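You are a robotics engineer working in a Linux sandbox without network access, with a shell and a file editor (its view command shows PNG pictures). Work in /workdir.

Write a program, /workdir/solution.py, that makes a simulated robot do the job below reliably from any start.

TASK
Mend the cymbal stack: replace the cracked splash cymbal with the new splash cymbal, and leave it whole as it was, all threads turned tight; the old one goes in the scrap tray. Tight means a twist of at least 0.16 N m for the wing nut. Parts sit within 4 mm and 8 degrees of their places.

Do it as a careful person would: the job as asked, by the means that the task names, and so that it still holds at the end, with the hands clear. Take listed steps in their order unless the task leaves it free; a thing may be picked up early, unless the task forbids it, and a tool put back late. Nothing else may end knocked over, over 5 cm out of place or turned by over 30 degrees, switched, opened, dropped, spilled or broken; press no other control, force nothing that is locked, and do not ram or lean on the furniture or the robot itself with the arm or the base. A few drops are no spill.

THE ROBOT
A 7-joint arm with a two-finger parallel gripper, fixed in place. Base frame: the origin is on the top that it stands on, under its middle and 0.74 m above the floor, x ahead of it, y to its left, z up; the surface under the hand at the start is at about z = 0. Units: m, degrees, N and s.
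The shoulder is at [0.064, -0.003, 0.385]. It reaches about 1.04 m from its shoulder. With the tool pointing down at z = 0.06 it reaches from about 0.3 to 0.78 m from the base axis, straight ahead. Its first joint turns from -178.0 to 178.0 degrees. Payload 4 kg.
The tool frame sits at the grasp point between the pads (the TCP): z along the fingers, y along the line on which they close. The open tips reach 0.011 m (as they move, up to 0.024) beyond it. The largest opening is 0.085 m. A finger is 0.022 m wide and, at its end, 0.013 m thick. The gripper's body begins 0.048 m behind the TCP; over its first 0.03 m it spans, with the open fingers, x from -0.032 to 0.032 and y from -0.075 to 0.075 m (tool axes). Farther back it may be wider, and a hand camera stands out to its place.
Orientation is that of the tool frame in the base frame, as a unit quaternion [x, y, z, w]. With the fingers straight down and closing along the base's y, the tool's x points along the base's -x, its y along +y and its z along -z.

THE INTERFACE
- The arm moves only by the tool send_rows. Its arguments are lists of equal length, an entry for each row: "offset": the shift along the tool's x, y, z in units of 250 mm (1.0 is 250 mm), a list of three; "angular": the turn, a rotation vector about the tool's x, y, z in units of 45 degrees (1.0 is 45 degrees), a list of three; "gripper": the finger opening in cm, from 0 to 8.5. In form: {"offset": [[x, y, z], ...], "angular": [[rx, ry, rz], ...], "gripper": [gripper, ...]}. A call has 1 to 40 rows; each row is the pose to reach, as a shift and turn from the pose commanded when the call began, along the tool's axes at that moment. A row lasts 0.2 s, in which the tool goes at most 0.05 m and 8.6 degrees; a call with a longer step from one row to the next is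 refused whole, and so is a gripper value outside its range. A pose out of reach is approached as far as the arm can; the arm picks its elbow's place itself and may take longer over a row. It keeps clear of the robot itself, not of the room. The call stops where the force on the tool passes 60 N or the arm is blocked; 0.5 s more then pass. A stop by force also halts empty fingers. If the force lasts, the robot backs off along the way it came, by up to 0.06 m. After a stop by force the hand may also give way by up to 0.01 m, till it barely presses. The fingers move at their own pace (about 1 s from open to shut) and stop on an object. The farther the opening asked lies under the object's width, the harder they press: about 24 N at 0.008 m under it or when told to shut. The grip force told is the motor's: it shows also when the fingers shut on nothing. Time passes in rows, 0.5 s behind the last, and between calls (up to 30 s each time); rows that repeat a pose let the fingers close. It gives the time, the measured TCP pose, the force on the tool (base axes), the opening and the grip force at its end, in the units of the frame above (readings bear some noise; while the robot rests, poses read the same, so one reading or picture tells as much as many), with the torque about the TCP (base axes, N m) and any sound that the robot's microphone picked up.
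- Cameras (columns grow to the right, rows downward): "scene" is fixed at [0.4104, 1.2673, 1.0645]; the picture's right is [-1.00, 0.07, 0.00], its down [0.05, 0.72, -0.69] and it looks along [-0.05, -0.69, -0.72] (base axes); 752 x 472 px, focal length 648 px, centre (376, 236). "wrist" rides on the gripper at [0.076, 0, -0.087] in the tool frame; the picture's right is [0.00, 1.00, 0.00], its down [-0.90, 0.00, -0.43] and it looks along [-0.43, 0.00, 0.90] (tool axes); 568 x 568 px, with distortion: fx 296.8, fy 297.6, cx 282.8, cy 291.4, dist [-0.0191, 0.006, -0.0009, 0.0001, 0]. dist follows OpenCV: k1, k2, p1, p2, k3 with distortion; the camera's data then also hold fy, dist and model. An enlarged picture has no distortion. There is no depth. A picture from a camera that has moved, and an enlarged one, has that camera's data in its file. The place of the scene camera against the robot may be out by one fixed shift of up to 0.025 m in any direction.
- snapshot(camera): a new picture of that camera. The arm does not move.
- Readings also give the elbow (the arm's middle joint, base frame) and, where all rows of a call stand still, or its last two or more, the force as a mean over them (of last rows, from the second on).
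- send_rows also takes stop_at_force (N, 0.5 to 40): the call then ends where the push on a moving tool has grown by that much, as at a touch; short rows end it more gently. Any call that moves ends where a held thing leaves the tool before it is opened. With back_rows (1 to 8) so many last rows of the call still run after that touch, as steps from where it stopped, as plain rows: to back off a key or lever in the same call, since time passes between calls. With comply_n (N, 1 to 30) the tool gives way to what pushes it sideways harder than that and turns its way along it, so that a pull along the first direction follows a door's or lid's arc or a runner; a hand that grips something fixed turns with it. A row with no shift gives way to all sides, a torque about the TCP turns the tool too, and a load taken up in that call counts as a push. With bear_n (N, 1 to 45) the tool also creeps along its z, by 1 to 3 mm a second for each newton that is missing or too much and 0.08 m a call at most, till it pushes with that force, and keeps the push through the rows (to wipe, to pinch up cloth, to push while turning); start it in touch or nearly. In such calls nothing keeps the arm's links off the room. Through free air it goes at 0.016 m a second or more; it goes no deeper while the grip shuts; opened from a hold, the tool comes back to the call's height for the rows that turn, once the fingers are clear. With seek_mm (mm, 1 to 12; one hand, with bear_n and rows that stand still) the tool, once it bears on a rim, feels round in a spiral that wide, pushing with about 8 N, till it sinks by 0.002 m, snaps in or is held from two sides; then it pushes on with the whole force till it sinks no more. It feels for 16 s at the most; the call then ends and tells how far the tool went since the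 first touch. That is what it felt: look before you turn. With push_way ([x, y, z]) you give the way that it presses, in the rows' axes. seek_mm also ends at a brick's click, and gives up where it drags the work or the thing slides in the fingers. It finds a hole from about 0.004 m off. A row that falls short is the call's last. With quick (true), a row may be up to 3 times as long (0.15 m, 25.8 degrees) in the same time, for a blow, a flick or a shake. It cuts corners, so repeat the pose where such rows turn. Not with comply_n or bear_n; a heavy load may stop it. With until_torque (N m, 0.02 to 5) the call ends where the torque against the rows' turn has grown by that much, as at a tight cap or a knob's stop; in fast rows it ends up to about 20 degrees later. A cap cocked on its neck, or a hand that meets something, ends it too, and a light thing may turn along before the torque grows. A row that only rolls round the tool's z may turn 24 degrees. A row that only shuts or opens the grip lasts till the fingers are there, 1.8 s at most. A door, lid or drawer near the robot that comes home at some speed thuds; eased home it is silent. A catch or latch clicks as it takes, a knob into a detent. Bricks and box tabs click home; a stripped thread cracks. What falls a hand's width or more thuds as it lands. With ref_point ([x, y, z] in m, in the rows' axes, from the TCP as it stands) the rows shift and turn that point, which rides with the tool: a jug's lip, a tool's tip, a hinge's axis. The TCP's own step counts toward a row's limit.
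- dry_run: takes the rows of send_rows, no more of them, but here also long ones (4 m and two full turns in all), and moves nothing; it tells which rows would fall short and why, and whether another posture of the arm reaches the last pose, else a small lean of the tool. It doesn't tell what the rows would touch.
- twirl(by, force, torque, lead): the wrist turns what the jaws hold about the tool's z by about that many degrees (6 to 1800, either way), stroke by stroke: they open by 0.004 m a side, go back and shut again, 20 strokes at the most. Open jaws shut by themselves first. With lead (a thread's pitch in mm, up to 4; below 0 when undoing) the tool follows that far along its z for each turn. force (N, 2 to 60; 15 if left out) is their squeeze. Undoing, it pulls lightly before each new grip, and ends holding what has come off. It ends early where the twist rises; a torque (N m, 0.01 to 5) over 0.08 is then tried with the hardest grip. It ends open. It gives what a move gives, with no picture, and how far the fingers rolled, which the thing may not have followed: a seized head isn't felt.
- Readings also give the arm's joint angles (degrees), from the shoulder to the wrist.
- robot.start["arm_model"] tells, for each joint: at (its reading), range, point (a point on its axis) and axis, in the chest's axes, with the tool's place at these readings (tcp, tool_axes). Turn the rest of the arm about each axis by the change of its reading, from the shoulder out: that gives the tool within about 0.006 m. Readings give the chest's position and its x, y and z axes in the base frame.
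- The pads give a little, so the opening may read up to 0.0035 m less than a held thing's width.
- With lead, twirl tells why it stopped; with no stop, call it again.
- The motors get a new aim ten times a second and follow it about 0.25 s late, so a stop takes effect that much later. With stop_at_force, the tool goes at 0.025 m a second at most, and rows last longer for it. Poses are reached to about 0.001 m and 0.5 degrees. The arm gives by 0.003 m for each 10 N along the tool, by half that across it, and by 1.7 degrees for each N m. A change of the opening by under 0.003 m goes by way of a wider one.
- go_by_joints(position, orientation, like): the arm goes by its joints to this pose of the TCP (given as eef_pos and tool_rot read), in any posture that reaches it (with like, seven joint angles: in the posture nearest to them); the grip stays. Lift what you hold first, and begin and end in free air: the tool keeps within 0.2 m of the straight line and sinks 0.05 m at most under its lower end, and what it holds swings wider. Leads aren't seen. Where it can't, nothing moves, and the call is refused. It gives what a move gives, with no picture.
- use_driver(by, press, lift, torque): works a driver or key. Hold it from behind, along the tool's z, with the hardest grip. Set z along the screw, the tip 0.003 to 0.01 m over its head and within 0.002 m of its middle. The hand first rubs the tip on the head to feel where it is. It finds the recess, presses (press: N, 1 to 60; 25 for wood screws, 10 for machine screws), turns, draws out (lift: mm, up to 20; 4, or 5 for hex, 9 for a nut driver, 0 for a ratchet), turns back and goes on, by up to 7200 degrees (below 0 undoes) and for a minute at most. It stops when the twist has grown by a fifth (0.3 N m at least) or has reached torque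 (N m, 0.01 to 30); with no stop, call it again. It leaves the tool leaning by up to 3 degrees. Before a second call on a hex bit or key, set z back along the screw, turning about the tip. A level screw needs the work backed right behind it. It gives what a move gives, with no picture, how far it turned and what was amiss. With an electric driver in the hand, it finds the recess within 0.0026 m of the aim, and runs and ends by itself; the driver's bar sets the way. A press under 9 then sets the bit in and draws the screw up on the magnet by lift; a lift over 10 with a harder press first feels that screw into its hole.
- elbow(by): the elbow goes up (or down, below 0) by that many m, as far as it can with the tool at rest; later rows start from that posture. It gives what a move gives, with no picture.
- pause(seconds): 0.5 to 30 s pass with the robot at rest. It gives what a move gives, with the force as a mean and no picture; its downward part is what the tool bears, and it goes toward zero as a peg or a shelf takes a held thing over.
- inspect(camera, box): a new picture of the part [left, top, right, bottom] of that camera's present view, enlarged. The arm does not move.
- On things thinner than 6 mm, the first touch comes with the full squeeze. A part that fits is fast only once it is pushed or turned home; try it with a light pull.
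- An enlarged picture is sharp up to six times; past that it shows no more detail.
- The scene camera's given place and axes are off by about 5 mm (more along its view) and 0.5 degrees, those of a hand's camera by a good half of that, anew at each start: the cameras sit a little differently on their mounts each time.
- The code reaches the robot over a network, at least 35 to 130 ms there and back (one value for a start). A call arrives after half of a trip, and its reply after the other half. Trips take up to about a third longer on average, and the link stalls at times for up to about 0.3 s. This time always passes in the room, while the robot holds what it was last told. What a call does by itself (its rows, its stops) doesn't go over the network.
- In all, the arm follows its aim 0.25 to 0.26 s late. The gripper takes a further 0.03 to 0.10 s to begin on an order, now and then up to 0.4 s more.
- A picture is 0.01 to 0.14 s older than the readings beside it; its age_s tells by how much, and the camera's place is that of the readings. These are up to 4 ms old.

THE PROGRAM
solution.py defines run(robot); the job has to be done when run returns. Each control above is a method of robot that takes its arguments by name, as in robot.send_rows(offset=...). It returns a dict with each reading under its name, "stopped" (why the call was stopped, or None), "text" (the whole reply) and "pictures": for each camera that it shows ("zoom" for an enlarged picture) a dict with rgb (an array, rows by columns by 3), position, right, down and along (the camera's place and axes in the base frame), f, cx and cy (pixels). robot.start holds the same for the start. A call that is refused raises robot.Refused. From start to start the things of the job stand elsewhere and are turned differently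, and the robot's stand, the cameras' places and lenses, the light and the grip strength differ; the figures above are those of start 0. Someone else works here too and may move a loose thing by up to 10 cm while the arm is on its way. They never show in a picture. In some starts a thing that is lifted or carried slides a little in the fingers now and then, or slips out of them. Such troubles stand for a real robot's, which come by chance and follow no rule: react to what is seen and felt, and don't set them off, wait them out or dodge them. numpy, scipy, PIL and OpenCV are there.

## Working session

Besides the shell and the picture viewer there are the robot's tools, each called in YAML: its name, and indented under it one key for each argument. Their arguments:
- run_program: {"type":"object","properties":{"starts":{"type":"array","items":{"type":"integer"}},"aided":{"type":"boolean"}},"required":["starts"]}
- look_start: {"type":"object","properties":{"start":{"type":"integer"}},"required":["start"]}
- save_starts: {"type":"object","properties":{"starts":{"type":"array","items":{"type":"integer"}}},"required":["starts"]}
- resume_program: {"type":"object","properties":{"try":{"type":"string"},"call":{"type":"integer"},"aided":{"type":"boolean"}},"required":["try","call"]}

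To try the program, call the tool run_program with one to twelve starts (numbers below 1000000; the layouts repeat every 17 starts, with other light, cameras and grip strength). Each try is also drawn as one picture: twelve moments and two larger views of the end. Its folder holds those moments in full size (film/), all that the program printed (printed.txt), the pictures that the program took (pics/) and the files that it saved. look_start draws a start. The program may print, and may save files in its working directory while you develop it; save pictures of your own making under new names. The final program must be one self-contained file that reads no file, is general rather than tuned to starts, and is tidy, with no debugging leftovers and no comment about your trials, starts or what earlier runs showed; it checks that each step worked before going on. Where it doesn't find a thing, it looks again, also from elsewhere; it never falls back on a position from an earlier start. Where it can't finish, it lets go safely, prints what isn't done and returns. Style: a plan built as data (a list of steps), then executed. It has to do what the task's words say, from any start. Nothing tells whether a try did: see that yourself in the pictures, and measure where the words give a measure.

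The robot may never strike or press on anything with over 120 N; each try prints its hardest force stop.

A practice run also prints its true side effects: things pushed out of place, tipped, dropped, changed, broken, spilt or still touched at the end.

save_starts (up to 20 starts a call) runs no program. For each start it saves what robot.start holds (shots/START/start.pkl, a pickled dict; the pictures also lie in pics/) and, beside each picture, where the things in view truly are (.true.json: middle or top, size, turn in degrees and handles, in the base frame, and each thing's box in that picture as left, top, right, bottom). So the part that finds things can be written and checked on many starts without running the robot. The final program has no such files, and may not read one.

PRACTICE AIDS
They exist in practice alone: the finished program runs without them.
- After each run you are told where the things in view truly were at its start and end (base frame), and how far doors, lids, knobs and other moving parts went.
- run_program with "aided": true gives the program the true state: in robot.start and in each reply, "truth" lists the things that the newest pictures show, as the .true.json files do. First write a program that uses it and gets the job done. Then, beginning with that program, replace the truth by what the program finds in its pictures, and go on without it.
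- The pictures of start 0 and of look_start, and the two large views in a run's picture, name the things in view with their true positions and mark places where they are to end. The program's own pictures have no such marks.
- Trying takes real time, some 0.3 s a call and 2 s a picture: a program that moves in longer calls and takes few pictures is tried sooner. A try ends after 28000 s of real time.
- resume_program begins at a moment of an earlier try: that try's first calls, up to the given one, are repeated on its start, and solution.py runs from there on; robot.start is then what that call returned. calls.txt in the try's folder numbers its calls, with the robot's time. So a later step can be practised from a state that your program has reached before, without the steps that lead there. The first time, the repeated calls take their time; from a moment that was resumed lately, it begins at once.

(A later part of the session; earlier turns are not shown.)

```bash
cd /workdir; cat src/b_motion.py
```

```text
# ----------------------------------------------------------------------------------------------
# Kinematics and planning

class Chain:
    """The arm's kinematics, for many postures at once."""

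    def __init__(self, start):
        model, chest = start["arm_model"], np.array(start["chest position"])
        self.zero = np.array(model["at"])
        self.limits = np.array(model["range"])
        self.points = np.array(model["point"]) + chest
        self.hinges = np.array(model["axis"]) / np.linalg.norm(model["axis"], axis=1)[:, None]
        self.tcp = np.array(model["tcp"]) + chest
        self.axes = np.array(model["tool_axes"]).T
        joints, _, tcp, axes = (value[0] for value in self.frames(np.zeros((1, 7))))
        self.shoulder, self.upright = at(joints[0], joints[1, 2]), axes
        self.upper, self.fore, self.hand = np.diff([joints[1, 2], joints[3, 2], joints[5, 2], tcp[2]])

    def frames(self, q):
        """Joint points, joint axes, TCP and tool axes of each posture."""
        rot, shift = np.tile(np.eye(3), (len(q), 1, 1)), np.zeros((len(q), 3))
        joints, hinges = [], []
        for i in range(7):
            joints.append(rot @ self.points[i] + shift)
            hinges.append(rot @ self.hinges[i])
            rot = rot @ turn((q[:, i] - self.zero[i])[:, None] * self.hinges[i])
            shift = joints[-1] - rot @ self.points[i]
        return np.stack(joints, 1), np.stack(hinges, 1), rot @ self.tcp + shift, rot @ self.axes

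    def follow(self, q, places, axes, rounds=4):
        """The nearest postures that reach the poses, and by how much they miss."""
        for _ in range(rounds):
            joints, hinges, tcp, tool = self.frames(q)
            twist = Rotation.from_matrix(axes @ tool.transpose(0, 2, 1)).as_rotvec()
            miss = np.hstack([places - tcp, 0.3 * twist])
            jac = np.concatenate([np.cross(hinges, tcp[:, None] - joints), 0.3 * hinges], axis=2)
            pull = np.linalg.solve(jac.transpose(0, 2, 1) @ jac + 1e-4 * np.eye(6), miss[..., None])
            q = q + np.clip(np.degrees(jac @ pull)[..., 0], -25, 25)
        return q, np.linalg.norm(miss, axis=1)

    def postures(self, places, axes, swivels):
        """Elbow-up postures for the poses, with the elbow swung aside by the given angles."""
        line = places - self.hand * axes[:, :, 2] - self.shoulder
        span = np.linalg.norm(line, axis=1)
        line /= span[:, None]
        span = np.clip(span, 0.15, self.upper + self.fore - 0.005)
        lift = np.arccos((self.upper ** 2 + span ** 2 - self.fore ** 2) / (2 * self.upper * span))
        bend = 180 - np.degrees(np.arccos((self.upper ** 2 + self.fore ** 2 - span ** 2) / (2 * self.upper * self.fore)))
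        hinge = np.cross(UP, line)
        hinge = Rotation.from_rotvec(line * np.radians(swivels)[:, None]).apply(hinge / np.linalg.norm(hinge, axis=1)[:, None])
        upper = Rotation.from_rotvec(-hinge * lift[:, None]).apply(line)
        arm = np.stack([np.cross(hinge, upper), hinge, upper], axis=2)
        wrist = (arm @ turn(bend[:, None] * np.array([0, 1.0, 0]))).transpose(0, 2, 1) @ axes @ self.upright.T
        q = np.column_stack([self.euler(arm) * [1, 1, -1], bend, self.euler(wrist) * [-1, 1, -1]])
        return self.follow(q, places, axes)

    @staticmethod
    def euler(m):
        return np.degrees(np.column_stack([np.arctan2(m[:, 1, 2], m[:, 0, 2]), np.arccos(np.clip(m[:, 2, 2], -1, 1)),
                                           np.arctan2(m[:, 2, 1], -m[:, 2, 0])]))

    def slack(self, q):
        """Degrees left to the nearest joint limit."""
        return np.minimum(q - self.limits[:, 0], self.limits[:, 1] - q).min(axis=1)

    def spheres(self, q, load):
        """Centres and radii of spheres round the links, then round the hand and its load."""
        joints, _, tcp, tool = self.frames(q)
        links = [(1, 3, 0.056, (0.25, 0.45, 0.65, 0.82, 1)), (3, 5, 0.05, (0.2, 0.4, 0.6, 0.8, 1)), (5, 6, 0.045, (0.3, 0.6, 0.9))]
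        centres = [joints[:, a] + k * (joints[:, b] - joints[:, a]) for a, b, _, ks in links for k in ks]
        radii = [radius for _, _, radius, ks in links for _ in ks]
        hand = np.vstack([HAND_SPHERES, load])
        centres = np.concatenate([np.stack(centres, 1), tcp[:, None] + hand[:, :3] @ tool.transpose(0, 2, 1)], axis=1)
        return centres, np.r_[radii, hand[:, 3]], len(radii)


class Room:
    """What the arm must keep clear of, and where the table is free."""

    CELL = 0.005

    def __init__(self):
        self.things = {}
        self.tray = self.wall = None
        self.cells = self.table_margin = self.tall_distance = self.unseen = None

    def chart(self, cells, table, floor, tall):
        """Takes in a map of bare table, open floor and tall things; away from the floor, a wall is taken to run along the table."""
        spots = cells[table]
        normal = min((ahead(heading)[:2] for heading in range(180)), key=lambda way: np.ptp(spots @ way))
        beyond = np.sign((cells - spots.mean(0)) @ normal)
        normal *= 1 if beyond[tall].sum() >= beyond[floor].sum() else -1
        self.cells, self.wall = cells, (normal, (spots @ normal).max())
        self.table_margin = ndimage.distance_transform_edt(table) * self.CELL
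        self.tall_distance = ndimage.distance_transform_edt(~tall) * self.CELL if tall.any() else np.ones(tall.shape)
        self.unseen = ndimage.uniform_filter((~table & ~floor).astype(float), 15)

    def note(self, name, place, tiers):
        """Takes in a round thing as tiers of (radius, top)."""
        self.things[name] = [(np.array(place[:2]), radius, -1.0, top) for radius, top in tiers]

    def lookup(self, grid, points):
        cells = (points[..., :2] - self.cells[0, 0]) / self.CELL
        return ndimage.map_coordinates(grid, [cells[..., 1], cells[..., 0]], order=1, mode="nearest")

    def off_tray(self, points):
        centre, heading = self.tray
        local = np.abs((points[..., :2] - centre) @ turn(UP * heading)[:2, :2]) - TRAY_HALF
        return outside(local[..., 0], local[..., 1])

    def distance(self, points, ignore=()):
        """Distance from each point to the nearest obstacle other than the table."""
        z = points[..., 2]
        gaps = [outside(*np.moveaxis(np.abs(points - PLATFORM.mean(0)) - np.ptp(PLATFORM, axis=0) / 2, -1, 0))]
        for centre, radius, foot, top in sum((tiers for name, tiers in self.things.items() if name not in ignore), POSTS):
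            gaps.append(outside(np.linalg.norm(points[..., :2] - centre, axis=-1) - radius, np.maximum(foot - z, z - top)))
        if self.tray is not None and "tray" not in ignore:
            gaps.append(outside(self.off_tray(points), z - TRAY_RIM))
        if self.tall_distance is not None:
            gaps.append(outside(self.lookup(self.tall_distance, points), z - CHART_HEIGHT))
        if self.wall is not None:
            gaps.append(self.wall[1] - points[..., :2] @ self.wall[0])
        return np.min(gaps, axis=0)


@dataclass
class Station:
    """One way to do a bit of work: the poses that the hand passes, the first one in free air."""
    poses: list
    way: object = None
    cost: float = 0.0
    posture: np.ndarray = None


class Planner:
    """Chooses among stations and finds joint paths between them."""

    SWIVELS = (0, -12, 12, -25, 25, -40, 40)
    SQUEEZE = 40

    def __init__(self, chain, room):
        self.chain, self.room = chain, room
        self.load = np.zeros((0, 4))
        self.bumps = []

    def clearance(self, q, ignore=None):
        """Least gap of each posture; at work (ignore given) the hand may be at the table and the ignored things."""
        centres, radii, links = self.chain.spheres(q, self.load)
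        gaps = np.minimum(self.room.distance(centres), centres[..., 2]) - radii
        if ignore is not None:
            gaps[:, links:] = self.room.distance(centres[:, links:], ignore) - radii[links:]
        return gaps.min(axis=1)

    def rank(self, stations, now, ignore=()):
        """The stations that the arm can work at, each with its best posture, the best first; a tight squeeze comes last."""
        if not stations:
            return []
        count = len(self.SWIVELS)
        places = np.repeat([[pose[0] for pose in station.poses] for station in stations], count, axis=0)
        axes = np.repeat([[pose[1] for pose in station.poses] for station in stations], count, axis=0)
        swivels = np.tile(self.SWIVELS, len(stations))
        first, miss = self.chain.postures(places[:, 0], axes[:, 0], swivels)
        q, gap, slack, wrist = first, self.clearance(first), self.chain.slack(first), np.abs(first[:, 5])
        for i in range(1, places.shape[1]):
            swing = Rotation.from_matrix(axes[:, i] @ axes[:, i - 1].transpose(0, 2, 1)).as_rotvec(degrees=True)
            for k in (0.5, 1.0):
                place = places[:, i - 1] + k * (places[:, i] - places[:, i - 1])
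                q, off = self.chain.follow(q, place, turn(k * swing) @ axes[:, i - 1])
                miss, gap = np.maximum(miss, off), np.minimum(gap, self.clearance(q, ignore))
                slack, wrist = np.minimum(slack, self.chain.slack(q)), np.minimum(wrist, np.abs(q[:, 5]))
        cost = (np.repeat([station.cost for station in stations], count) + (np.maximum(0.045 - gap, 0) / 0.02) ** 2
                + (np.maximum(15 - slack, 0) / 8) ** 2 + (np.maximum(25 - wrist, 0) / 12) ** 2
                + (swivels / 35) ** 2 + np.abs(first - now).max(axis=1) / 300)
        wrists = places - self.chain.hand * axes[..., 2]
        for bump in self.bumps:
            cost += 30 * np.exp(-(np.linalg.norm(wrists - bump, axis=2).min(axis=1) / 0.15) ** 2)
        if self.room.unseen is not None:
            cost += 2 * (self.room.lookup(self.room.unseen, wrists) * (wrists[..., 2] < 0.3)).max(axis=1)
        cost += self.SQUEEZE * np.where(gap < -0.004, gap / -0.004, 0)
        cost[(miss > 0.002) | (gap < -0.015) | (slack < 0)] = np.inf
        ranked = []
        for i, station in enumerate(stations):
            best = i * count + np.argmin(cost[i * count:(i + 1) * count])
            if np.isfinite(cost[best]):
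                ranked.append(Station(station.poses, station.way, cost[best], first[best]))
        return sorted(ranked, key=lambda station: station.cost)

    def sweep(self, station):
        """Spheres (x, y, z, radius) round all that the arm passes at a station."""
        q, spheres = station.posture[None], []
        for place, axes in station.poses:
            q = self.chain.follow(q, place[None], axes[None], rounds=8)[0]
            centres, radii, _ = self.chain.spheres(q, self.load)
            spheres.append(np.c_[centres[0], radii])
        return np.vstack(spheres)

    def path(self, start, goal, level=None):
        """Postures that lead from one to the other in the clear; a tool direction given as level stays near upright."""
        ends = np.array([start, goal])
        need = min(0.02, self.clearance(ends).min() - 0.004)
        _, _, places, axes = self.chain.frames(ends)

        def fit(route):
            q = np.vstack([np.linspace(a, b, int(np.abs(a - b).max() / 2) + 2) for a, b in zip(route, route[1:])])
            tipped = level is not None and (self.chain.frames(q)[3] @ level)[:, 2].min() < math.cos(math.radians(28))
            return not tipped and self.chain.slack(np.array(route[1:])).min() >= 0 and self.clearance(q).min() >= need

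        routes = [[start, goal]]
        for height in (0.26, 0.32, 0.38, 0.44):
            raised = np.column_stack([places[:, :2], np.maximum(places[:, 2], height)])
            a, b = self.chain.follow(ends, raised, axes, rounds=8)[0]
            routes += [[start, a, goal], [start, b, goal], [start, a, b, goal]]
        scatter = np.random.default_rng(0).normal(size=(150, 7)) * np.linspace(5, 30, 150)[:, None]
        routes += [[start, via, goal] for via in ends.mean(0) + scatter]
        return next((route[1:] for route in routes if fit(route)), None)


# ----------------------------------------------------------------------------------------------
# Moving

class Arm:
    """Moves in the base frame; place and axes are what was commanded, tcp and tool what is measured."""

    def __init__(self, robot, planner):
        self.robot, self.planner = robot, planner
        self.read(robot.start)
        self.place, self.axes = self.tcp, self.tool
        self.opening = 0.0 if self.squeeze > 5 else min(self.gap, 0.085)

    def read(self, reply):
        self.tcp, self.tool = np.array(reply["eef_pos"]), Rotation.from_quat(reply["tool_rot"]).as_matrix()
        self.force, self.torque = np.array(reply.get("mean force", reply["ft_force"])), np.array(reply["torque"])
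        self.gap, self.squeeze = reply["finger_gap"], reply["gripper_force"]
        self.joints = np.array(reply["joint angles"])
        return reply

    def finish(self, reply, place, axes):
        """Takes in the reply to a move; True where the move ran to its end."""
        self.read(reply)
        why = reply["stopped"] or ""
        short = "out of reach" in reply["text"]
        if "asked" in why and np.allclose(axes, self.axes):
            way = place - self.place
            self.place = self.place + way * np.clip((self.tcp - self.place) @ way / max(way @ way, 1e-9), 0, 1)
        else:
            self.place, self.axes = (self.tcp, self.tool) if why or short else (place, axes)
        if "left the tool" in why:
            raise Slipped("the part left the fingers")
        if why and "asked" not in why:
            self.planner.bumps.append(self.tcp - self.planner.chain.hand * self.tool[:, 2])
            raise Trouble(why)
        if short and np.linalg.norm(place - self.tcp) > 0.004 and not why:
            raise Trouble("a pose was out of reach")
        return not why

    def send(self, rows, **options):
        """Runs rows of (place, axes, opening)."""
        for i in range(0, len(rows), 40):
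            batch = rows[i:i + 40]
            reply = self.robot.send_rows(
                offset=[(self.axes.T @ (place - self.place) / 0.25).tolist() for place, _, _ in batch],
                angular=[(Rotation.from_matrix(self.axes.T @ axes).as_rotvec(degrees=True) / 45).tolist() for _, axes, _ in batch],
                gripper=[100 * float(opening) for _, _, opening in batch], **options)
            self.opening = batch[-1][2]
            if not self.finish(reply, *batch[-1][:2]):
                return False
        return True

    def line(self, place, axes=None, opening=None, step=0.03, angle=8.0):
        """Rows from the commanded pose straight to another."""
        axes = self.axes if axes is None else axes
        opening = self.opening if opening is None else opening
        swing = Rotation.from_matrix(self.axes.T @ axes).as_rotvec(degrees=True)
        count = max(1, math.ceil(max(np.linalg.norm(place - self.place) / step, np.linalg.norm(swing) / angle)))
        return [(self.place + k * (place - self.place), self.axes @ turn(k * swing), opening)
                for k in np.arange(1, count + 1) / count]

    def move(self, place, axes=None, opening=None, step=0.03, angle=8.0, rest=0, **options):
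        rows = self.line(place, axes, opening, step, angle)
        return self.send(rows + rows[-1:] * rest, **options)

    def shift(self, by, **options):
        return self.move(self.place + by, **options)

    def grip(self, opening):
        self.move(self.place, opening=opening, rest=1)

    def settle(self, target, point=np.zeros(3), within=0.0005, tries=5):
        """Works the play out of the joints until a point that rides with the tool is at the target."""
        for _ in range(tries):
            miss = target - self.tcp - self.tool @ point
            if np.linalg.norm(miss * [1, 1, 0.5]) < within:
                break
            self.shift(miss * (1.0 if np.linalg.norm(miss) > 0.003 else 0.65))

    def seek(self, force, width):
        """Bears on a rim and feels round for the hole in it."""
        self.read(self.robot.send_rows(offset=[[0, 0, 0]] * 3, angular=[[0, 0, 0]] * 3, gripper=[100 * self.opening] * 3,
                                       bear_n=force, seek_mm=1000 * width))
        self.place, self.axes = self.tcp, self.tool

    def go(self, stations, ignore=(), level=None):
        """Goes to the first pose of the best station that it finds a way to, and returns that station."""
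        for station in self.planner.rank(stations, self.joints, ignore)[:6]:
            route = self.planner.path(self.joints, station.posture, level)
            if route is not None:
                self.travel(route, station.poses[0])
                return station
        raise Trouble("no clear way for the arm")

    def travel(self, route, pose):
        legs, last = [], self.joints
        for posture in route:
            count = math.ceil((np.abs(posture - last) / [45, 45, 60, 45, 90, 60, 360]).max() + 1e-6)
            legs += list(np.linspace(last, posture, count + 1)[1:])
            last = posture
        _, _, places, axes = self.planner.chain.frames(np.array(legs))
        places[-1], axes[-1] = pose
        for posture, place, tool in zip(legs, places, axes):
            try:
                reply = self.robot.go_by_joints(position=place.tolist(), like=posture.tolist(),
                                                orientation=Rotation.from_matrix(tool).as_quat().tolist())
                self.finish(reply, place, tool)
            except self.robot.Refused:
                self.move(place, tool)
```

```bash
cd /workdir; cat src/c_view.py src/d_find.py
```

```text
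# ----------------------------------------------------------------------------------------------
# Pictures

def camera_pose(picture):
    axes = np.column_stack([picture[key] for key in ("right", "down", "along")])
    return np.array(picture["position"], float), Rotation.from_matrix(axes).as_matrix()


class View:
    """A picture with its camera, which rides on a mount (place, axes) on the pose (tcp, tool)."""

    def __init__(self, picture, mount, tcp=np.zeros(3), tool=np.eye(3)):
        self.rgb = np.asarray(picture["rgb"], np.float32)
        self.focal = np.array([picture["f"], picture.get("fy", picture["f"])], float)
        self.centre = np.array([picture["cx"], picture["cy"]], float)
        self.warp = np.array(picture.get("dist", np.zeros(5)), float)
        self.clear = np.pad(np.ones(np.subtract(self.rgb.shape[:2], 4), np.uint8), 2)
        self.tcp, self.tool = tcp, tool
        self.remount(mount)

    def remount(self, mount):
        self.place, self.axes = self.tcp + self.tool @ mount[0], self.tool @ mount[1]

    def project(self, points):
        local = (points - self.place) @ self.axes
        x, y = (np.clip(local[..., i] / np.maximum(local[..., 2], 1e-3), -2, 2) for i in (0, 1))
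        k1, k2, p1, p2, k3 = self.warp
        r2 = x * x + y * y
        radial = 1 + r2 * (k1 + r2 * (k2 + r2 * k3))
        bent = [x * radial + 2 * p1 * x * y + p2 * (r2 + 2 * x * x), y * radial + p1 * (r2 + 2 * y * y) + 2 * p2 * x * y]
        return np.stack(bent, axis=-1) * self.focal + self.centre

    def scale(self, points):
        """Pixels per metre at the points."""
        return self.focal[0] / np.maximum((points - self.place) @ self.axes[:, 2], 0.01)

    def hide(self, points):
        """Leaves out what a convex body covers."""
        cv2.fillConvexPoly(self.clear, cv2.convexHull(np.round(self.project(points)).astype(np.int32)), 0)

    def reds(self):
        """The same view with nothing in it but how red things are, so that glints make no edges."""
        view = copy.copy(self)
        view.rgb = np.dstack([np.maximum(self.rgb[..., 0] - self.rgb[..., 1:].max(axis=2), 0)] * 3)
        return view

    def hull(self, points, count):
        """The outline of the convex body round the points, as seen from here."""
        order = cv2.convexHull(self.project(points).astype(np.float32), returnPoints=False)[:, 0]
        corners = points[np.r_[order, order[0]]]
        along = np.r_[0, np.cumsum(np.linalg.norm(np.diff(corners, axis=0), axis=1))]
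        return np.column_stack([np.interp(np.linspace(0, along[-1], count, endpoint=False), along, line) for line in corners.T])

    def hide_hand(self, gap, margin=0.0015):
        """Leaves out the palm, and the pad, heel and link of each finger."""
        half, tip = gap / 2, TIP_REACH - 0.013 * (gap / 0.085) ** 3
        bodies = [[(0.036, 0.0, 0.1, -0.064), (0.036, 0.0, 0.1, -0.08)],
                  [(0.011, half, half + 0.008, tip), (0.011, half, half + 0.014, tip - 0.04)],
                  [(0.0135, half, half + 0.04, tip - 0.034), (0.0135, half + 0.03 + 0.3 * half, 0.1, -0.07)],
                  [(0.0195, half, half + 0.02, tip - 0.04), (0.0195, 0.004 + 0.25 * half, 0.035 + half, -0.075)]]
        for side, body in itertools.product((1, -1), bodies):
            corners = [(sign * (x + margin), side * y, z + margin) for x, inner, outer, z in body
                       for sign in (1, -1) for y in (inner - margin, outer + margin)]
            self.hide(self.tcp + np.array(corners) @ self.tool.T)

    def sample(self, pixels, image=None):
        """Colours at a table of pixels, and whether each is in plain view."""
        u, v = pixels[..., 0].astype(np.float32), pixels[..., 1].astype(np.float32)
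        colours = cv2.remap(self.rgb if image is None else image, u, v, cv2.INTER_LINEAR, borderMode=cv2.BORDER_REPLICATE)
        return colours, cv2.remap(self.clear, u, v, cv2.INTER_NEAREST) > 0

    def overhead(self, cells, z):
        """The picture as seen from straight above, true to scale at that height."""
        return self.sample(self.project(np.dstack([cells, np.full(cells.shape[:2], z)])))

    def edges(self, outline, reach):
        """The strongest edge across each point of a closed outline, within reach: pixel, normal and strength."""
        pixels, scale = self.project(outline), self.scale(outline)
        along = np.roll(pixels, -1, axis=0) - np.roll(pixels, 1, axis=0)
        along /= np.linalg.norm(along, axis=1)[:, None] + 1e-9
        normals = along[:, ::-1] * [1, -1]
        normals *= np.sign(((pixels - pixels.mean(0)) * normals).sum())
        span = max(reach * np.median(scale), 2.0)
        steps = np.arange(-span - 2, span + 2.1, 0.5)
        probes = pixels[:, None] + steps[:, None] * normals[:, None]
        strips = [self.sample(probes + k * along[:, None]) for k in (-1.5, 0, 1.5)]
        colours = ndimage.gaussian_filter1d(np.mean([strip[0] for strip in strips], axis=0), 1.6, axis=1, order=1)
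        slope = 2 * np.linalg.norm(colours, axis=2) * strips[1][1]
        peaks = (slope[:, 1:-1] >= slope[:, :-2]) & (slope[:, 1:-1] > slope[:, 2:]) & (np.abs(steps[1:-1]) <= span)
        rating = np.sqrt(slope[:, 1:-1]) * peaks * (1 - 0.4 * (steps[1:-1] / (span + 2)) ** 2)
        rows, best = np.arange(len(pixels)), rating.argmax(axis=1) + 1
        before, peak, after = (slope[rows, best + k] for k in (-1, 0, 1))
        offset = steps[best] + 0.25 * (after - before) / np.maximum(2 * peak - before - after, 1e-6) * (rating.max(axis=1) > 0)
        strength = peak * (rating.max(axis=1) > 0) * (before * after > 0)
        return pixels + offset[:, None] * normals, normals, strength, strips[1][1][:, len(steps) // 2]


def grid(centre, half, cell):
    steps = np.arange(-half, half + cell / 2, cell)
    return np.dstack(np.meshgrid(centre[0] + steps, centre[1] + steps))


def circle(centre, radius, axes=np.eye(3), count=120):
    angles = np.linspace(0, 2 * np.pi, count, endpoint=False)
    return centre + radius * np.column_stack([np.cos(angles), np.sin(angles)]) @ axes[:, :2].T


def tint(colours):
    """Hue in degrees (red is 0), saturation and brightness."""
    hsv = cv2.cvtColor(np.ascontiguousarray(colours, np.float32) / 255, cv2.COLOR_RGB2HSV)
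    return (hsv[..., 0] + 90) % 360 - 90, hsv[..., 1], hsv[..., 2]


def painted(colours, paint):
    """Where the colours are those of a paint: a range of hue, and a least saturation."""
    hue, saturation, brightness = tint(colours)
    return (hue > paint[0]) & (hue < paint[1]) & (saturation > paint[2]) & (brightness > 0.1)


def grain(colours, clear):
    """The direction across the edge in each cell, as a doubled angle; its size is near 1 on a plain edge."""
    down, right = np.gradient(cv2.GaussianBlur(np.sqrt(colours), (0, 0), 0.8), axis=(0, 1))
    slope = right + 1j * down
    return (slope ** 2).sum(2) / ((np.abs(slope) ** 2).sum(2) + 0.25 ** 2) * clear


def offsets(reach, cell):
    return grid((0, 0), (math.ceil(reach / cell) + 1) * cell, cell) @ [1, 1j]


def band(distance, low, high, cell):
    return np.clip(np.minimum(distance - low, high - distance) / cell + 0.5, 0, 1)


def ring_pattern(radius, cell):
    spots = offsets(radius + cell, cell)
    return band(np.abs(spots), radius - cell, radius + cell, cell) * np.exp(2j * np.angle(spots))


def wing_pattern(heading, cell):
    way = np.exp(1j * math.radians(heading))
    spots = offsets(WING_RADIUS, cell) / way
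    return (-way ** 2 * band(np.abs(spots.real), HUB_RADIUS + 0.002, WING_RADIUS - 0.001, cell)
            * band(np.abs(spots.imag), WING_THICKNESS / 2 - cell, WING_THICKNESS / 2 + cell, cell))


def match(field, pattern):
    """For each cell, how well the pattern round it agrees with the field (1 is fully)."""
    pattern = pattern / np.abs(pattern).sum()
    return sum(cv2.filter2D(part(field).astype(np.float32), -1, part(pattern).astype(np.float32), borderType=cv2.BORDER_CONSTANT)
               for part in (np.real, np.imag))


def fit_outlines(outlines, guess, spread, reaches, noise=0.0003):
    """Fits outlines to the edges in their pictures.

    outlines(values) lists (view, points, swell); guess and spread tell what is known of the values beforehand.
    Gives the values, their uncertainty, and for each outline the share of it that lies on an edge.
    """
    values = np.array(guess, float)
    for reach in reaches:
        found = [view.edges(points, reach) for view, points, _ in outlines(values)]

        def gaps(trial):
            return [((view.project(points) - pixels) * normals).sum(1) / view.scale(points) + swell
                    for (view, points, swell), (pixels, normals, _, _) in zip(outlines(trial), found)]

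        weights = np.concatenate([np.clip((strength - 1.5) / 6, 0, 1) for _, _, strength, _ in found])
        width = max(reach / 4, noise)
        for _ in range(4):
            miss = np.concatenate(gaps(values))
            jac = np.column_stack([np.concatenate(gaps(values + 0.01 * step)) - miss for step in np.diag(spread)]) / 0.01
            trust = weights / (1 + (miss / width) ** 2) ** 2 / (3 * width) ** 2
            information = jac.T @ (jac * trust[:, None]) + np.eye(len(values))
            values = values - spread * np.linalg.solve(information, jac.T @ (trust * miss) + (values - guess) / spread)
    shares = [((np.abs(gap) < 2 * noise) & (strength > 3) & seen).sum() / max(seen.sum(), 0.3 * len(seen))
              for gap, (_, _, strength, seen) in zip(gaps(values), found)]
    return values, spread * np.sqrt(np.diag(np.linalg.inv(information))), shares


# ----------------------------------------------------------------------------------------------
# Finding things

RED, GOLD, BRONZE, BLUE = (-25, 14, 0.28), (28, 62, 0.5), (15, 45, 0.3), (205, 245, 0.35)


@dataclass
class Sighting:
    place: np.ndarray
    score: float
    heading: float = 0.0


@dataclass(frozen=True)
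class Round:
    """A round thing seen from above: its edges (radius, height), and a ring (inner, outer, height) of its paint."""
    rims: tuple
    cell: float
    paint: tuple = None
    patch: tuple = None

    def scores(self, view, cells, base):
        """For each cell, how likely the thing stands there at that height, and how it would be turned."""
        score = np.mean([match(grain(*view.overhead(cells, base + z)), ring_pattern(radius, self.cell))
                         for radius, z in self.rims], axis=0)
        if self.paint:
            inner, outer, z = self.patch
            colours, clear = view.overhead(cells, base + z)
            share = match(painted(colours, self.paint) & clear, band(np.abs(offsets(outer, self.cell)), inner, outer, self.cell))
            score *= np.clip(0.3 + share / 0.4, 0, 1)
        return score, np.zeros_like(score)

    def spot(self, view, near, half, base=0.0, taken=()):
        """The best place for the thing within a square, away from the taken (place, radius)."""
        cells = grid(near, half + max(max(self.rims)[0], WING_RADIUS) + 3 * self.cell, self.cell)
        score, heading = self.scores(view, cells, base)
        score[np.abs(cells - near[:2]).max(axis=2) > half] = 0
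        for place, radius in taken:
            score[np.linalg.norm(cells - place[:2], axis=2) < radius] = 0
        best = np.unravel_index(score.argmax(), score.shape)
        return Sighting(at(cells[best], base), float(score[best]), float(heading[best]))

    def refine(self, view, place):
        """The place to a fraction of a millimetre."""
        def outlines(values):
            return [(view, circle(at(values, place[2] + z), radius), values[2]) for radius, z in self.rims]
        values = fit_outlines(outlines, [*place[:2], 0], np.array([0.003, 0.003, 0.0003]), (0.002, 0.0012, 0.0008))[0]
        return at(values, place[2])


class Winged(Round):
    """A round thing with two wings."""

    def scores(self, view, cells, base):
        field = grain(*view.overhead(cells, base + NUT_HEIGHT - 0.002))
        headings = np.arange(0, 180, 6)
        wings = np.array([match(field, wing_pattern(heading, self.cell)) for heading in headings])
        return 0.6 * super().scores(view, cells, base)[0] + 0.4 * wings.max(axis=0), headings[wings.argmax(axis=0)]


SPLASH_RIM = 2 * SHEET - SPLASH_HEIGHT
NEW_LOOK = Round(((SPLASH_RADIUS, SPLASH_RIM),), 0.002, GOLD, (0.025, 0.07, -0.01))
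OLD_LOOK = Round(((SPLASH_RADIUS, SPLASH_RIM),), 0.002, BRONZE, (0.025, 0.07, -0.01))
FELT_LOOK = Round(((FELT_RADIUS, FELT_HEIGHT), (FELT_BORE, FELT_HEIGHT)), 0.001, RED, (0.007, 0.017, FELT_HEIGHT))
SEATED_FELT_LOOK = dataclasses.replace(FELT_LOOK, rims=FELT_LOOK.rims[:1])
CHIME_LOOK = Round(((CHIME_RADIUS, CHIME_HEIGHT),), 0.001)
NUT_LOOK = Winged(((HUB_RADIUS, HUB_HEIGHT), (NUT_BORE, HUB_HEIGHT)), 0.0007)
STACK_LOOK = Round(((CHIME_RADIUS, CHIME_SEAT + CHIME_HEIGHT), (SPLASH_RADIUS, SPLASH_SEAT + SPLASH_RIM)), 0.002,
                   RED, (0.011, 0.02, NUT_SEAT))


def calibrate(views, mount, place):
    """The hand camera's mount and the axis of the stack, from pictures of the stack taken all round it."""
    def shifted(values):
        return mount[0] + values[:3], turn(values[3:6]) @ mount[1]

    def outlines(values):
        for view in views:
            view.remount(shifted(values))
        return [(view, circle(at(values[6 + 3 * i:], z), radius), values[8 + 3 * i])
                for view in views for i, (radius, z) in enumerate(STACK_LOOK.rims)]

    seen = np.concatenate([STACK_LOOK.spot(view, place, 0.024).place[:2] for view in views])
    rough = np.linalg.lstsq(np.vstack([np.c_[np.eye(2), -view.tool[:2, :2]] for view in views]), seen, rcond=None)[0]
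    guess = np.r_[rough[2:], np.zeros(4), rough[:2], 0, rough[:2], 0]
    spread = np.r_[[0.0035] * 3, [0.35] * 3, [0.005, 0.005, 0.0002] * 2]
    values, _, shares = fit_outlines(outlines, guess, spread, (0.005, 0.003, 0.002, 0.001, 0.0006), 0.00015)
    return shifted(values), at((values[6:8] + values[9:11]) / 2, 0.0), np.mean(shares)


def disc(radius):
    return cv2.getStructuringElement(cv2.MORPH_ELLIPSE, (2 * radius + 1,) * 2)


def reshaped(mask, operation, radius):
    return cv2.morphologyEx(mask.astype(np.uint8), operation, disc(radius)) > 0


def regions(mask, least):
    labels, count = ndimage.label(mask)
    return [labels == i + 1 for i in np.flatnonzero(np.bincount(labels.ravel(), minlength=count + 1)[1:] >= least)]


def map_table(views, stack):
    """Cells round the stack, and for each: bare table, open floor, or covered by the printed chart that stands there."""
    cells = grid(stack, 0.75, Room.CELL)
    around = np.abs(np.linalg.norm(cells - stack[:2], axis=2) - 0.14) < 0.04
    table, floor, chart = np.zeros((3, *around.shape), bool)
    for view in views:
        colours, clear = view.overhead(cells, 0.0)
        tone = np.log(cv2.GaussianBlur(colours, (0, 0), 0.7) + 6)
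        shades = np.dstack([tone[..., :2] - tone[..., 1:], tone[..., 1]])
        sample = shades[around & clear][::5]
        if len(sample) < 100:
            continue
        alike = np.linalg.norm(sample[:, None, :2] - sample[:, :2], axis=2) < 0.04
        shades -= np.median(sample[alike[alike.sum(1).argmax()]], axis=0)
        warmth, slope = shades[..., :2].sum(2), np.hypot(*np.gradient(shades[..., 2]))
        plain = clear & (np.linalg.norm(shades[..., :2], axis=2) < 0.1) & (slope < 0.07)
        for region in regions(reshaped(plain, cv2.MORPH_OPEN, 1), 100):
            if (region & around).sum() > 40:
                table |= region
        floor |= reshaped(clear & (warmth > 0.4), cv2.MORPH_OPEN, 2)
        pale = clear & (warmth > 0.1) & (warmth < 0.42) & (shades[..., 2] > -0.15)
        for region in regions(reshaped(pale, cv2.MORPH_OPEN, 1), 200):
            board = ndimage.binary_fill_holes(reshaped(region, cv2.MORPH_CLOSE, 3))
            inside = reshaped(board, cv2.MORPH_ERODE, 3)
            if inside.sum() > 300 and (slope[inside] > 0.1).mean() > 0.1:
                chart |= board
    chart = ndimage.binary_propagation(chart & reshaped(table, cv2.MORPH_DILATE, 6), mask=chart)
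    chart = reshaped(chart, cv2.MORPH_CLOSE, 14) & ~reshaped(table, cv2.MORPH_OPEN, 6)
    return cells, table & ~chart, floor, chart


def spot_tray(views, near, half=0.6):
    """The middle and heading of the tray, and the share of it that is seen blue."""
    cell = 0.003
    cells = grid(near, half, cell)
    blue, other = np.zeros((2, *cells.shape[:2]), bool)
    for view in views:
        colours, clear = view.overhead(cells, TRAY_RIM)
        paint = painted(colours, BLUE) & painted(view.overhead(cells, TRAY_FLOOR)[0], BLUE)
        blue |= clear & paint
        other |= clear & ~paint & ~behind_platform(view, np.dstack([cells, np.full(cells.shape[:2], TRAY_RIM)]))
    evidence = np.where(blue & ~other, 1, np.where(other & ~blue, -1, 0)).astype(np.float32)
    best = (0.0, np.array(near[:2]), 0.0)
    for heading in range(0, 90, 3):
        spots = offsets(1.45 * TRAY_HALF, cell) * np.exp(-1j * math.radians(heading))
        score = match(evidence, 1.0 * (np.maximum(np.abs(spots.real), np.abs(spots.imag)) < TRAY_HALF))
        if score.max() > best[0]:
            best = (float(score.max()), cells[score > score.max() - 0.004].mean(0), heading)
    return Sighting(at(best[1], 0.0), best[0], best[2])


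def behind_platform(view, points):
    """Where the robot's own platform is in the line of sight."""
    k = (PLATFORM[1, 2] - points[..., 2:]) / (view.place[2] - points[..., 2:])
    crossing = (points + k * (view.place - points))[..., :2]
    return ((crossing > PLATFORM[0, :2] - 0.015) & (crossing < PLATFORM[1, :2] + 0.015)).all(axis=-1)
```

```bash
cd /workdir; cat src/e_parts.py
```

```text
class Eye:
    """The robot's cameras."""

    def __init__(self, robot, arm):
        self.robot, self.arm = robot, arm
        picture = robot.start["pictures"]["wrist"]
        place, axes = camera_pose(picture)
        self.mount = arm.tool.T @ (place - arm.tcp), arm.tool.T @ axes
        self.whole = self.view(picture)

    def view(self, picture):
        view = View(picture, self.mount, self.arm.tcp, self.arm.tool)
        view.hide_hand(self.arm.gap)
        return view

    def room(self):
        picture = self.robot.snapshot(camera="scene")["pictures"]["scene"]
        return View(picture, camera_pose(picture))

    def look(self, point=None, radius=None):
        """A picture from the hand: the whole view, or an enlarged one of what lies round a point."""
        if point is None:
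            return self.view(self.robot.snapshot(camera="wrist")["pictures"]["wrist"])
        self.whole.tcp, self.whole.tool = self.arm.tcp, self.arm.tool
        self.whole.remount(self.mount)
        size, middle = min(self.whole.clear.shape), self.whole.project(point)
        reach = np.abs(self.whole.project(circle(point, radius, self.whole.axes)) - middle).max()
        side = int(np.clip(2 * reach, size / 6, size))
        left, top = np.clip(middle - side / 2, 0, size - side).astype(int).tolist()
        reply = self.robot.inspect(camera="wrist", box=[left, top, left + side, top + side])
        return self.view(reply["pictures"]["zoom"])


# ----------------------------------------------------------------------------------------------
# The parts

@dataclass(frozen=True)
class Part:
    """A part with a bore; its place is the middle of the bore's lower end."""
    name: str
    look: Round
    radius: float
    top: float
    seat: float

    def outlines(self, view, place, axes):
        """The edges that it shows in a view, in its own axes."""
        return [circle(z * UP, radius) for radius, z in self.look.rims]

    def fit(self, view, place, axes, frame, spread, trials=((0, 0, 0),)):
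        """Its place as a picture shows it, and the share of its edges that is seen there.

        spread tells how far it may be shifted along each axis of the frame and turned about it;
        the fit is begun from each of the trial shifts.
        """
        edges = self.outlines(view, place, axes)

        def pose(values):
            return place + frame @ values[:3], turn(frame @ values[3:]) @ axes

        def placed(values):
            middle, turned = pose(values)
            return [(view, middle + edge @ turned.T, 0.0) for edge in edges]

        fits = [fit_outlines(placed, np.r_[shift, 0.0, 0, 0], np.array(spread), (0.004, 0.002, 0.001, 0.0006), 0.0002) for shift in trials]
        values, _, shares = max(fits, key=lambda fit: np.mean(fit[2]) - 10 * np.linalg.norm(fit[0][:3]))
        return pose(values)[0], np.mean(shares)


@dataclass(frozen=True)
class Knob(Part):
    """A part that is gripped from above, with the TCP so far over its place."""
    over: float
    opened: float
    shut: float
    width: float

    def station(self, place, heading, lean):
        """The way down to it with the fingers closing along a heading, and the hand leaning about that line."""
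        grip = place + (self.over + 0.0001 * abs(lean)) * UP
        return Station([(grip + rise * UP, turn(lean * ahead(heading)) @ facing(heading)) for rise in (0.065, 0.0)], lean, abs(lean) / 2.5)

    def spheres(self, hold):
        return np.array([[*(hold.bore + hold.axes[:, 2] * 0.012), self.radius]])


@dataclass(frozen=True)
class Dish(Part):
    """A cymbal: the height of its rim over its place, the pitch of pads that lie flat on its brim,
    how far past its middle it rocks, and how far the rim stays ahead of the TCP in a pinch."""
    rim: float
    brim: float
    pivot: float
    lead: float
    width: float = 0.002

    def outlines(self, view, place, axes):
        band = np.vstack([circle((self.rim + z) * UP, self.radius) for z in (-SHEET / 2, SHEET / 2)])
        return [(view.hull(place + band @ axes.T, 240) - place) @ axes]

    def rocked(self, place, heading, tilt):
        """The near point of the rim when that is lifted till the cymbal tilts so much."""
        arm = complex(self.radius + self.pivot, self.rim) * np.exp(1j * math.radians(tilt))
        return place + ahead(heading) * (self.pivot - arm.real) + UP * arm.imag

    def spheres(self, hold):
        rim = circle(hold.bore + self.rim * hold.axes[:, 2], self.radius - 0.003, hold.axes, 20)
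        brim = circle(hold.bore + self.rim * 0.6 * hold.axes[:, 2], self.radius * 0.6, hold.axes, 10)
        return np.vstack([np.c_[rim, [0.005] * 20], np.c_[brim, [0.008] * 10], [*hold.bore, 0.02]])


NUT = Knob("wing nut", NUT_LOOK, WING_RADIUS, NUT_HEIGHT, NUT_SEAT, over=0.027, opened=0.036, shut=0.0, width=0.022)
FELT = Knob("middle felt", FELT_LOOK, FELT_RADIUS, FELT_HEIGHT, FELT_SEAT, over=0.025, opened=0.052, shut=0.03, width=0.037)
CHIME = Dish("chime", CHIME_LOOK, CHIME_RADIUS, CHIME_HEIGHT, CHIME_SEAT, rim=0.0193, brim=16.0, pivot=CHIME_FOOT, lead=0.005)
OLD = Dish("cracked splash", OLD_LOOK, SPLASH_RADIUS, SHEET, SPLASH_SEAT, rim=-0.01475, brim=-9.6, pivot=0.018, lead=-0.005)
NEW = dataclasses.replace(OLD, name="new splash", look=NEW_LOOK)
LYING = dataclasses.replace(OLD, name="splash that lies on its rim", rim=0.0, pivot=SPLASH_RADIUS)


@dataclass
class Hold:
    """A part in the fingers: its bore and its axes in tool axes, and which way up the hand is."""
    part: Part
    bore: np.ndarray
    axes: np.ndarray
    side: int = 1


@dataclass(frozen=True)
class Pinch:
    """The hand at the rim of a cymbal that stands at a place."""
    dish: Dish
    place: np.ndarray
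    heading: float
    pitch: float
    side: int
    lead: float

    @property
    def axes(self):
        return facing(self.heading, self.pitch, self.side)

    @property
    def tilt(self):
        """The cymbal's tilt when its brim lies flat between the pads."""
        return self.pitch - self.dish.brim

    def row(self, tilt, opening, slack=0.0, back=0.0, up=0.0):
        """The row that has the lower pad at the rim, or by slack under it, as far as the table allows."""
        _, across, forward = (self.axes * [1, self.side, 1]).T
        place = (self.dish.rocked(self.place, self.heading, tilt) - self.lead * forward
                 + (max(opening - SHEET, 0) / 2 - slack) * across - back * ahead(self.heading))
        lowest = TIP_REACH * -forward[2] + (opening / 2 + 0.011) * across[2] + 0.0008
        return at(place, max(place[2], lowest) + up), self.axes, opening

    def poses(self):
        rows = [self.row(0, 0.022, back=0.045, up=0.04), self.row(0, 0.022, back=0.04), self.row(0, 0.022),
                self.row(self.tilt, 0.0, up=0.08)]
        return [row[:2] for row in rows]

    def ramp(self):
        """Rows that open the hand and steepen it to a ramp, off which the rim then slides."""
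        steps = zip(np.linspace(self.pitch, 45, 7), (0.008, 0.012, 0.016, 0.02, 0.025, 0.03, 0.03))
        rows = [dataclasses.replace(self, pitch=pitch).row(self.tilt, opening) for pitch, opening in steps]
        steps = zip(np.linspace(self.lead, 0.032, 12), np.linspace(self.tilt, 12, 12))
        rows += [dataclasses.replace(self, pitch=45, lead=lead).row(tilt, 0.03) for lead, tilt in steps]
        return rows + [(rows[-1][0] + k * (0.025 * UP - 0.012 * ahead(self.heading)), *rows[-1][1:]) for k in (0, 1, 2, 3)]

    def hold(self):
        """How the cymbal ends up in the fingers; tilted steeply, it slides till its bore meets the pin."""
        tcp = self.row(self.tilt, 0.0)[0]
        axes = turn(np.cross(UP, ahead(self.heading)) * self.tilt)
        pivot = self.dish.pivot * ahead(self.heading)
        bore = self.axes.T @ (self.place + pivot - axes @ pivot - tcp) + [0, 0, 0.004 if self.tilt > 27 else 0.0]
        return Hold(self.dish, bore, self.axes.T @ axes, self.side)


def spiral(step, rings, heading=0.0, stretch=1.0):
    """Level offsets on a honeycomb, from the middle outward; stretched, it goes farther along the heading than across."""
    way, side = ahead(heading), ahead(heading + 90)
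    spots = [(i + j / 2, j * math.sqrt(0.75)) for i, j in itertools.product(range(-2 * rings, 2 * rings + 1), repeat=2)]
    spots = sorted((round(math.hypot(u, v * stretch), 2), math.atan2(v, u), u, v) for u, v in spots)
    return [step * (u * way + v * side) for reach, _, u, v in spots if reach <= rings]
```

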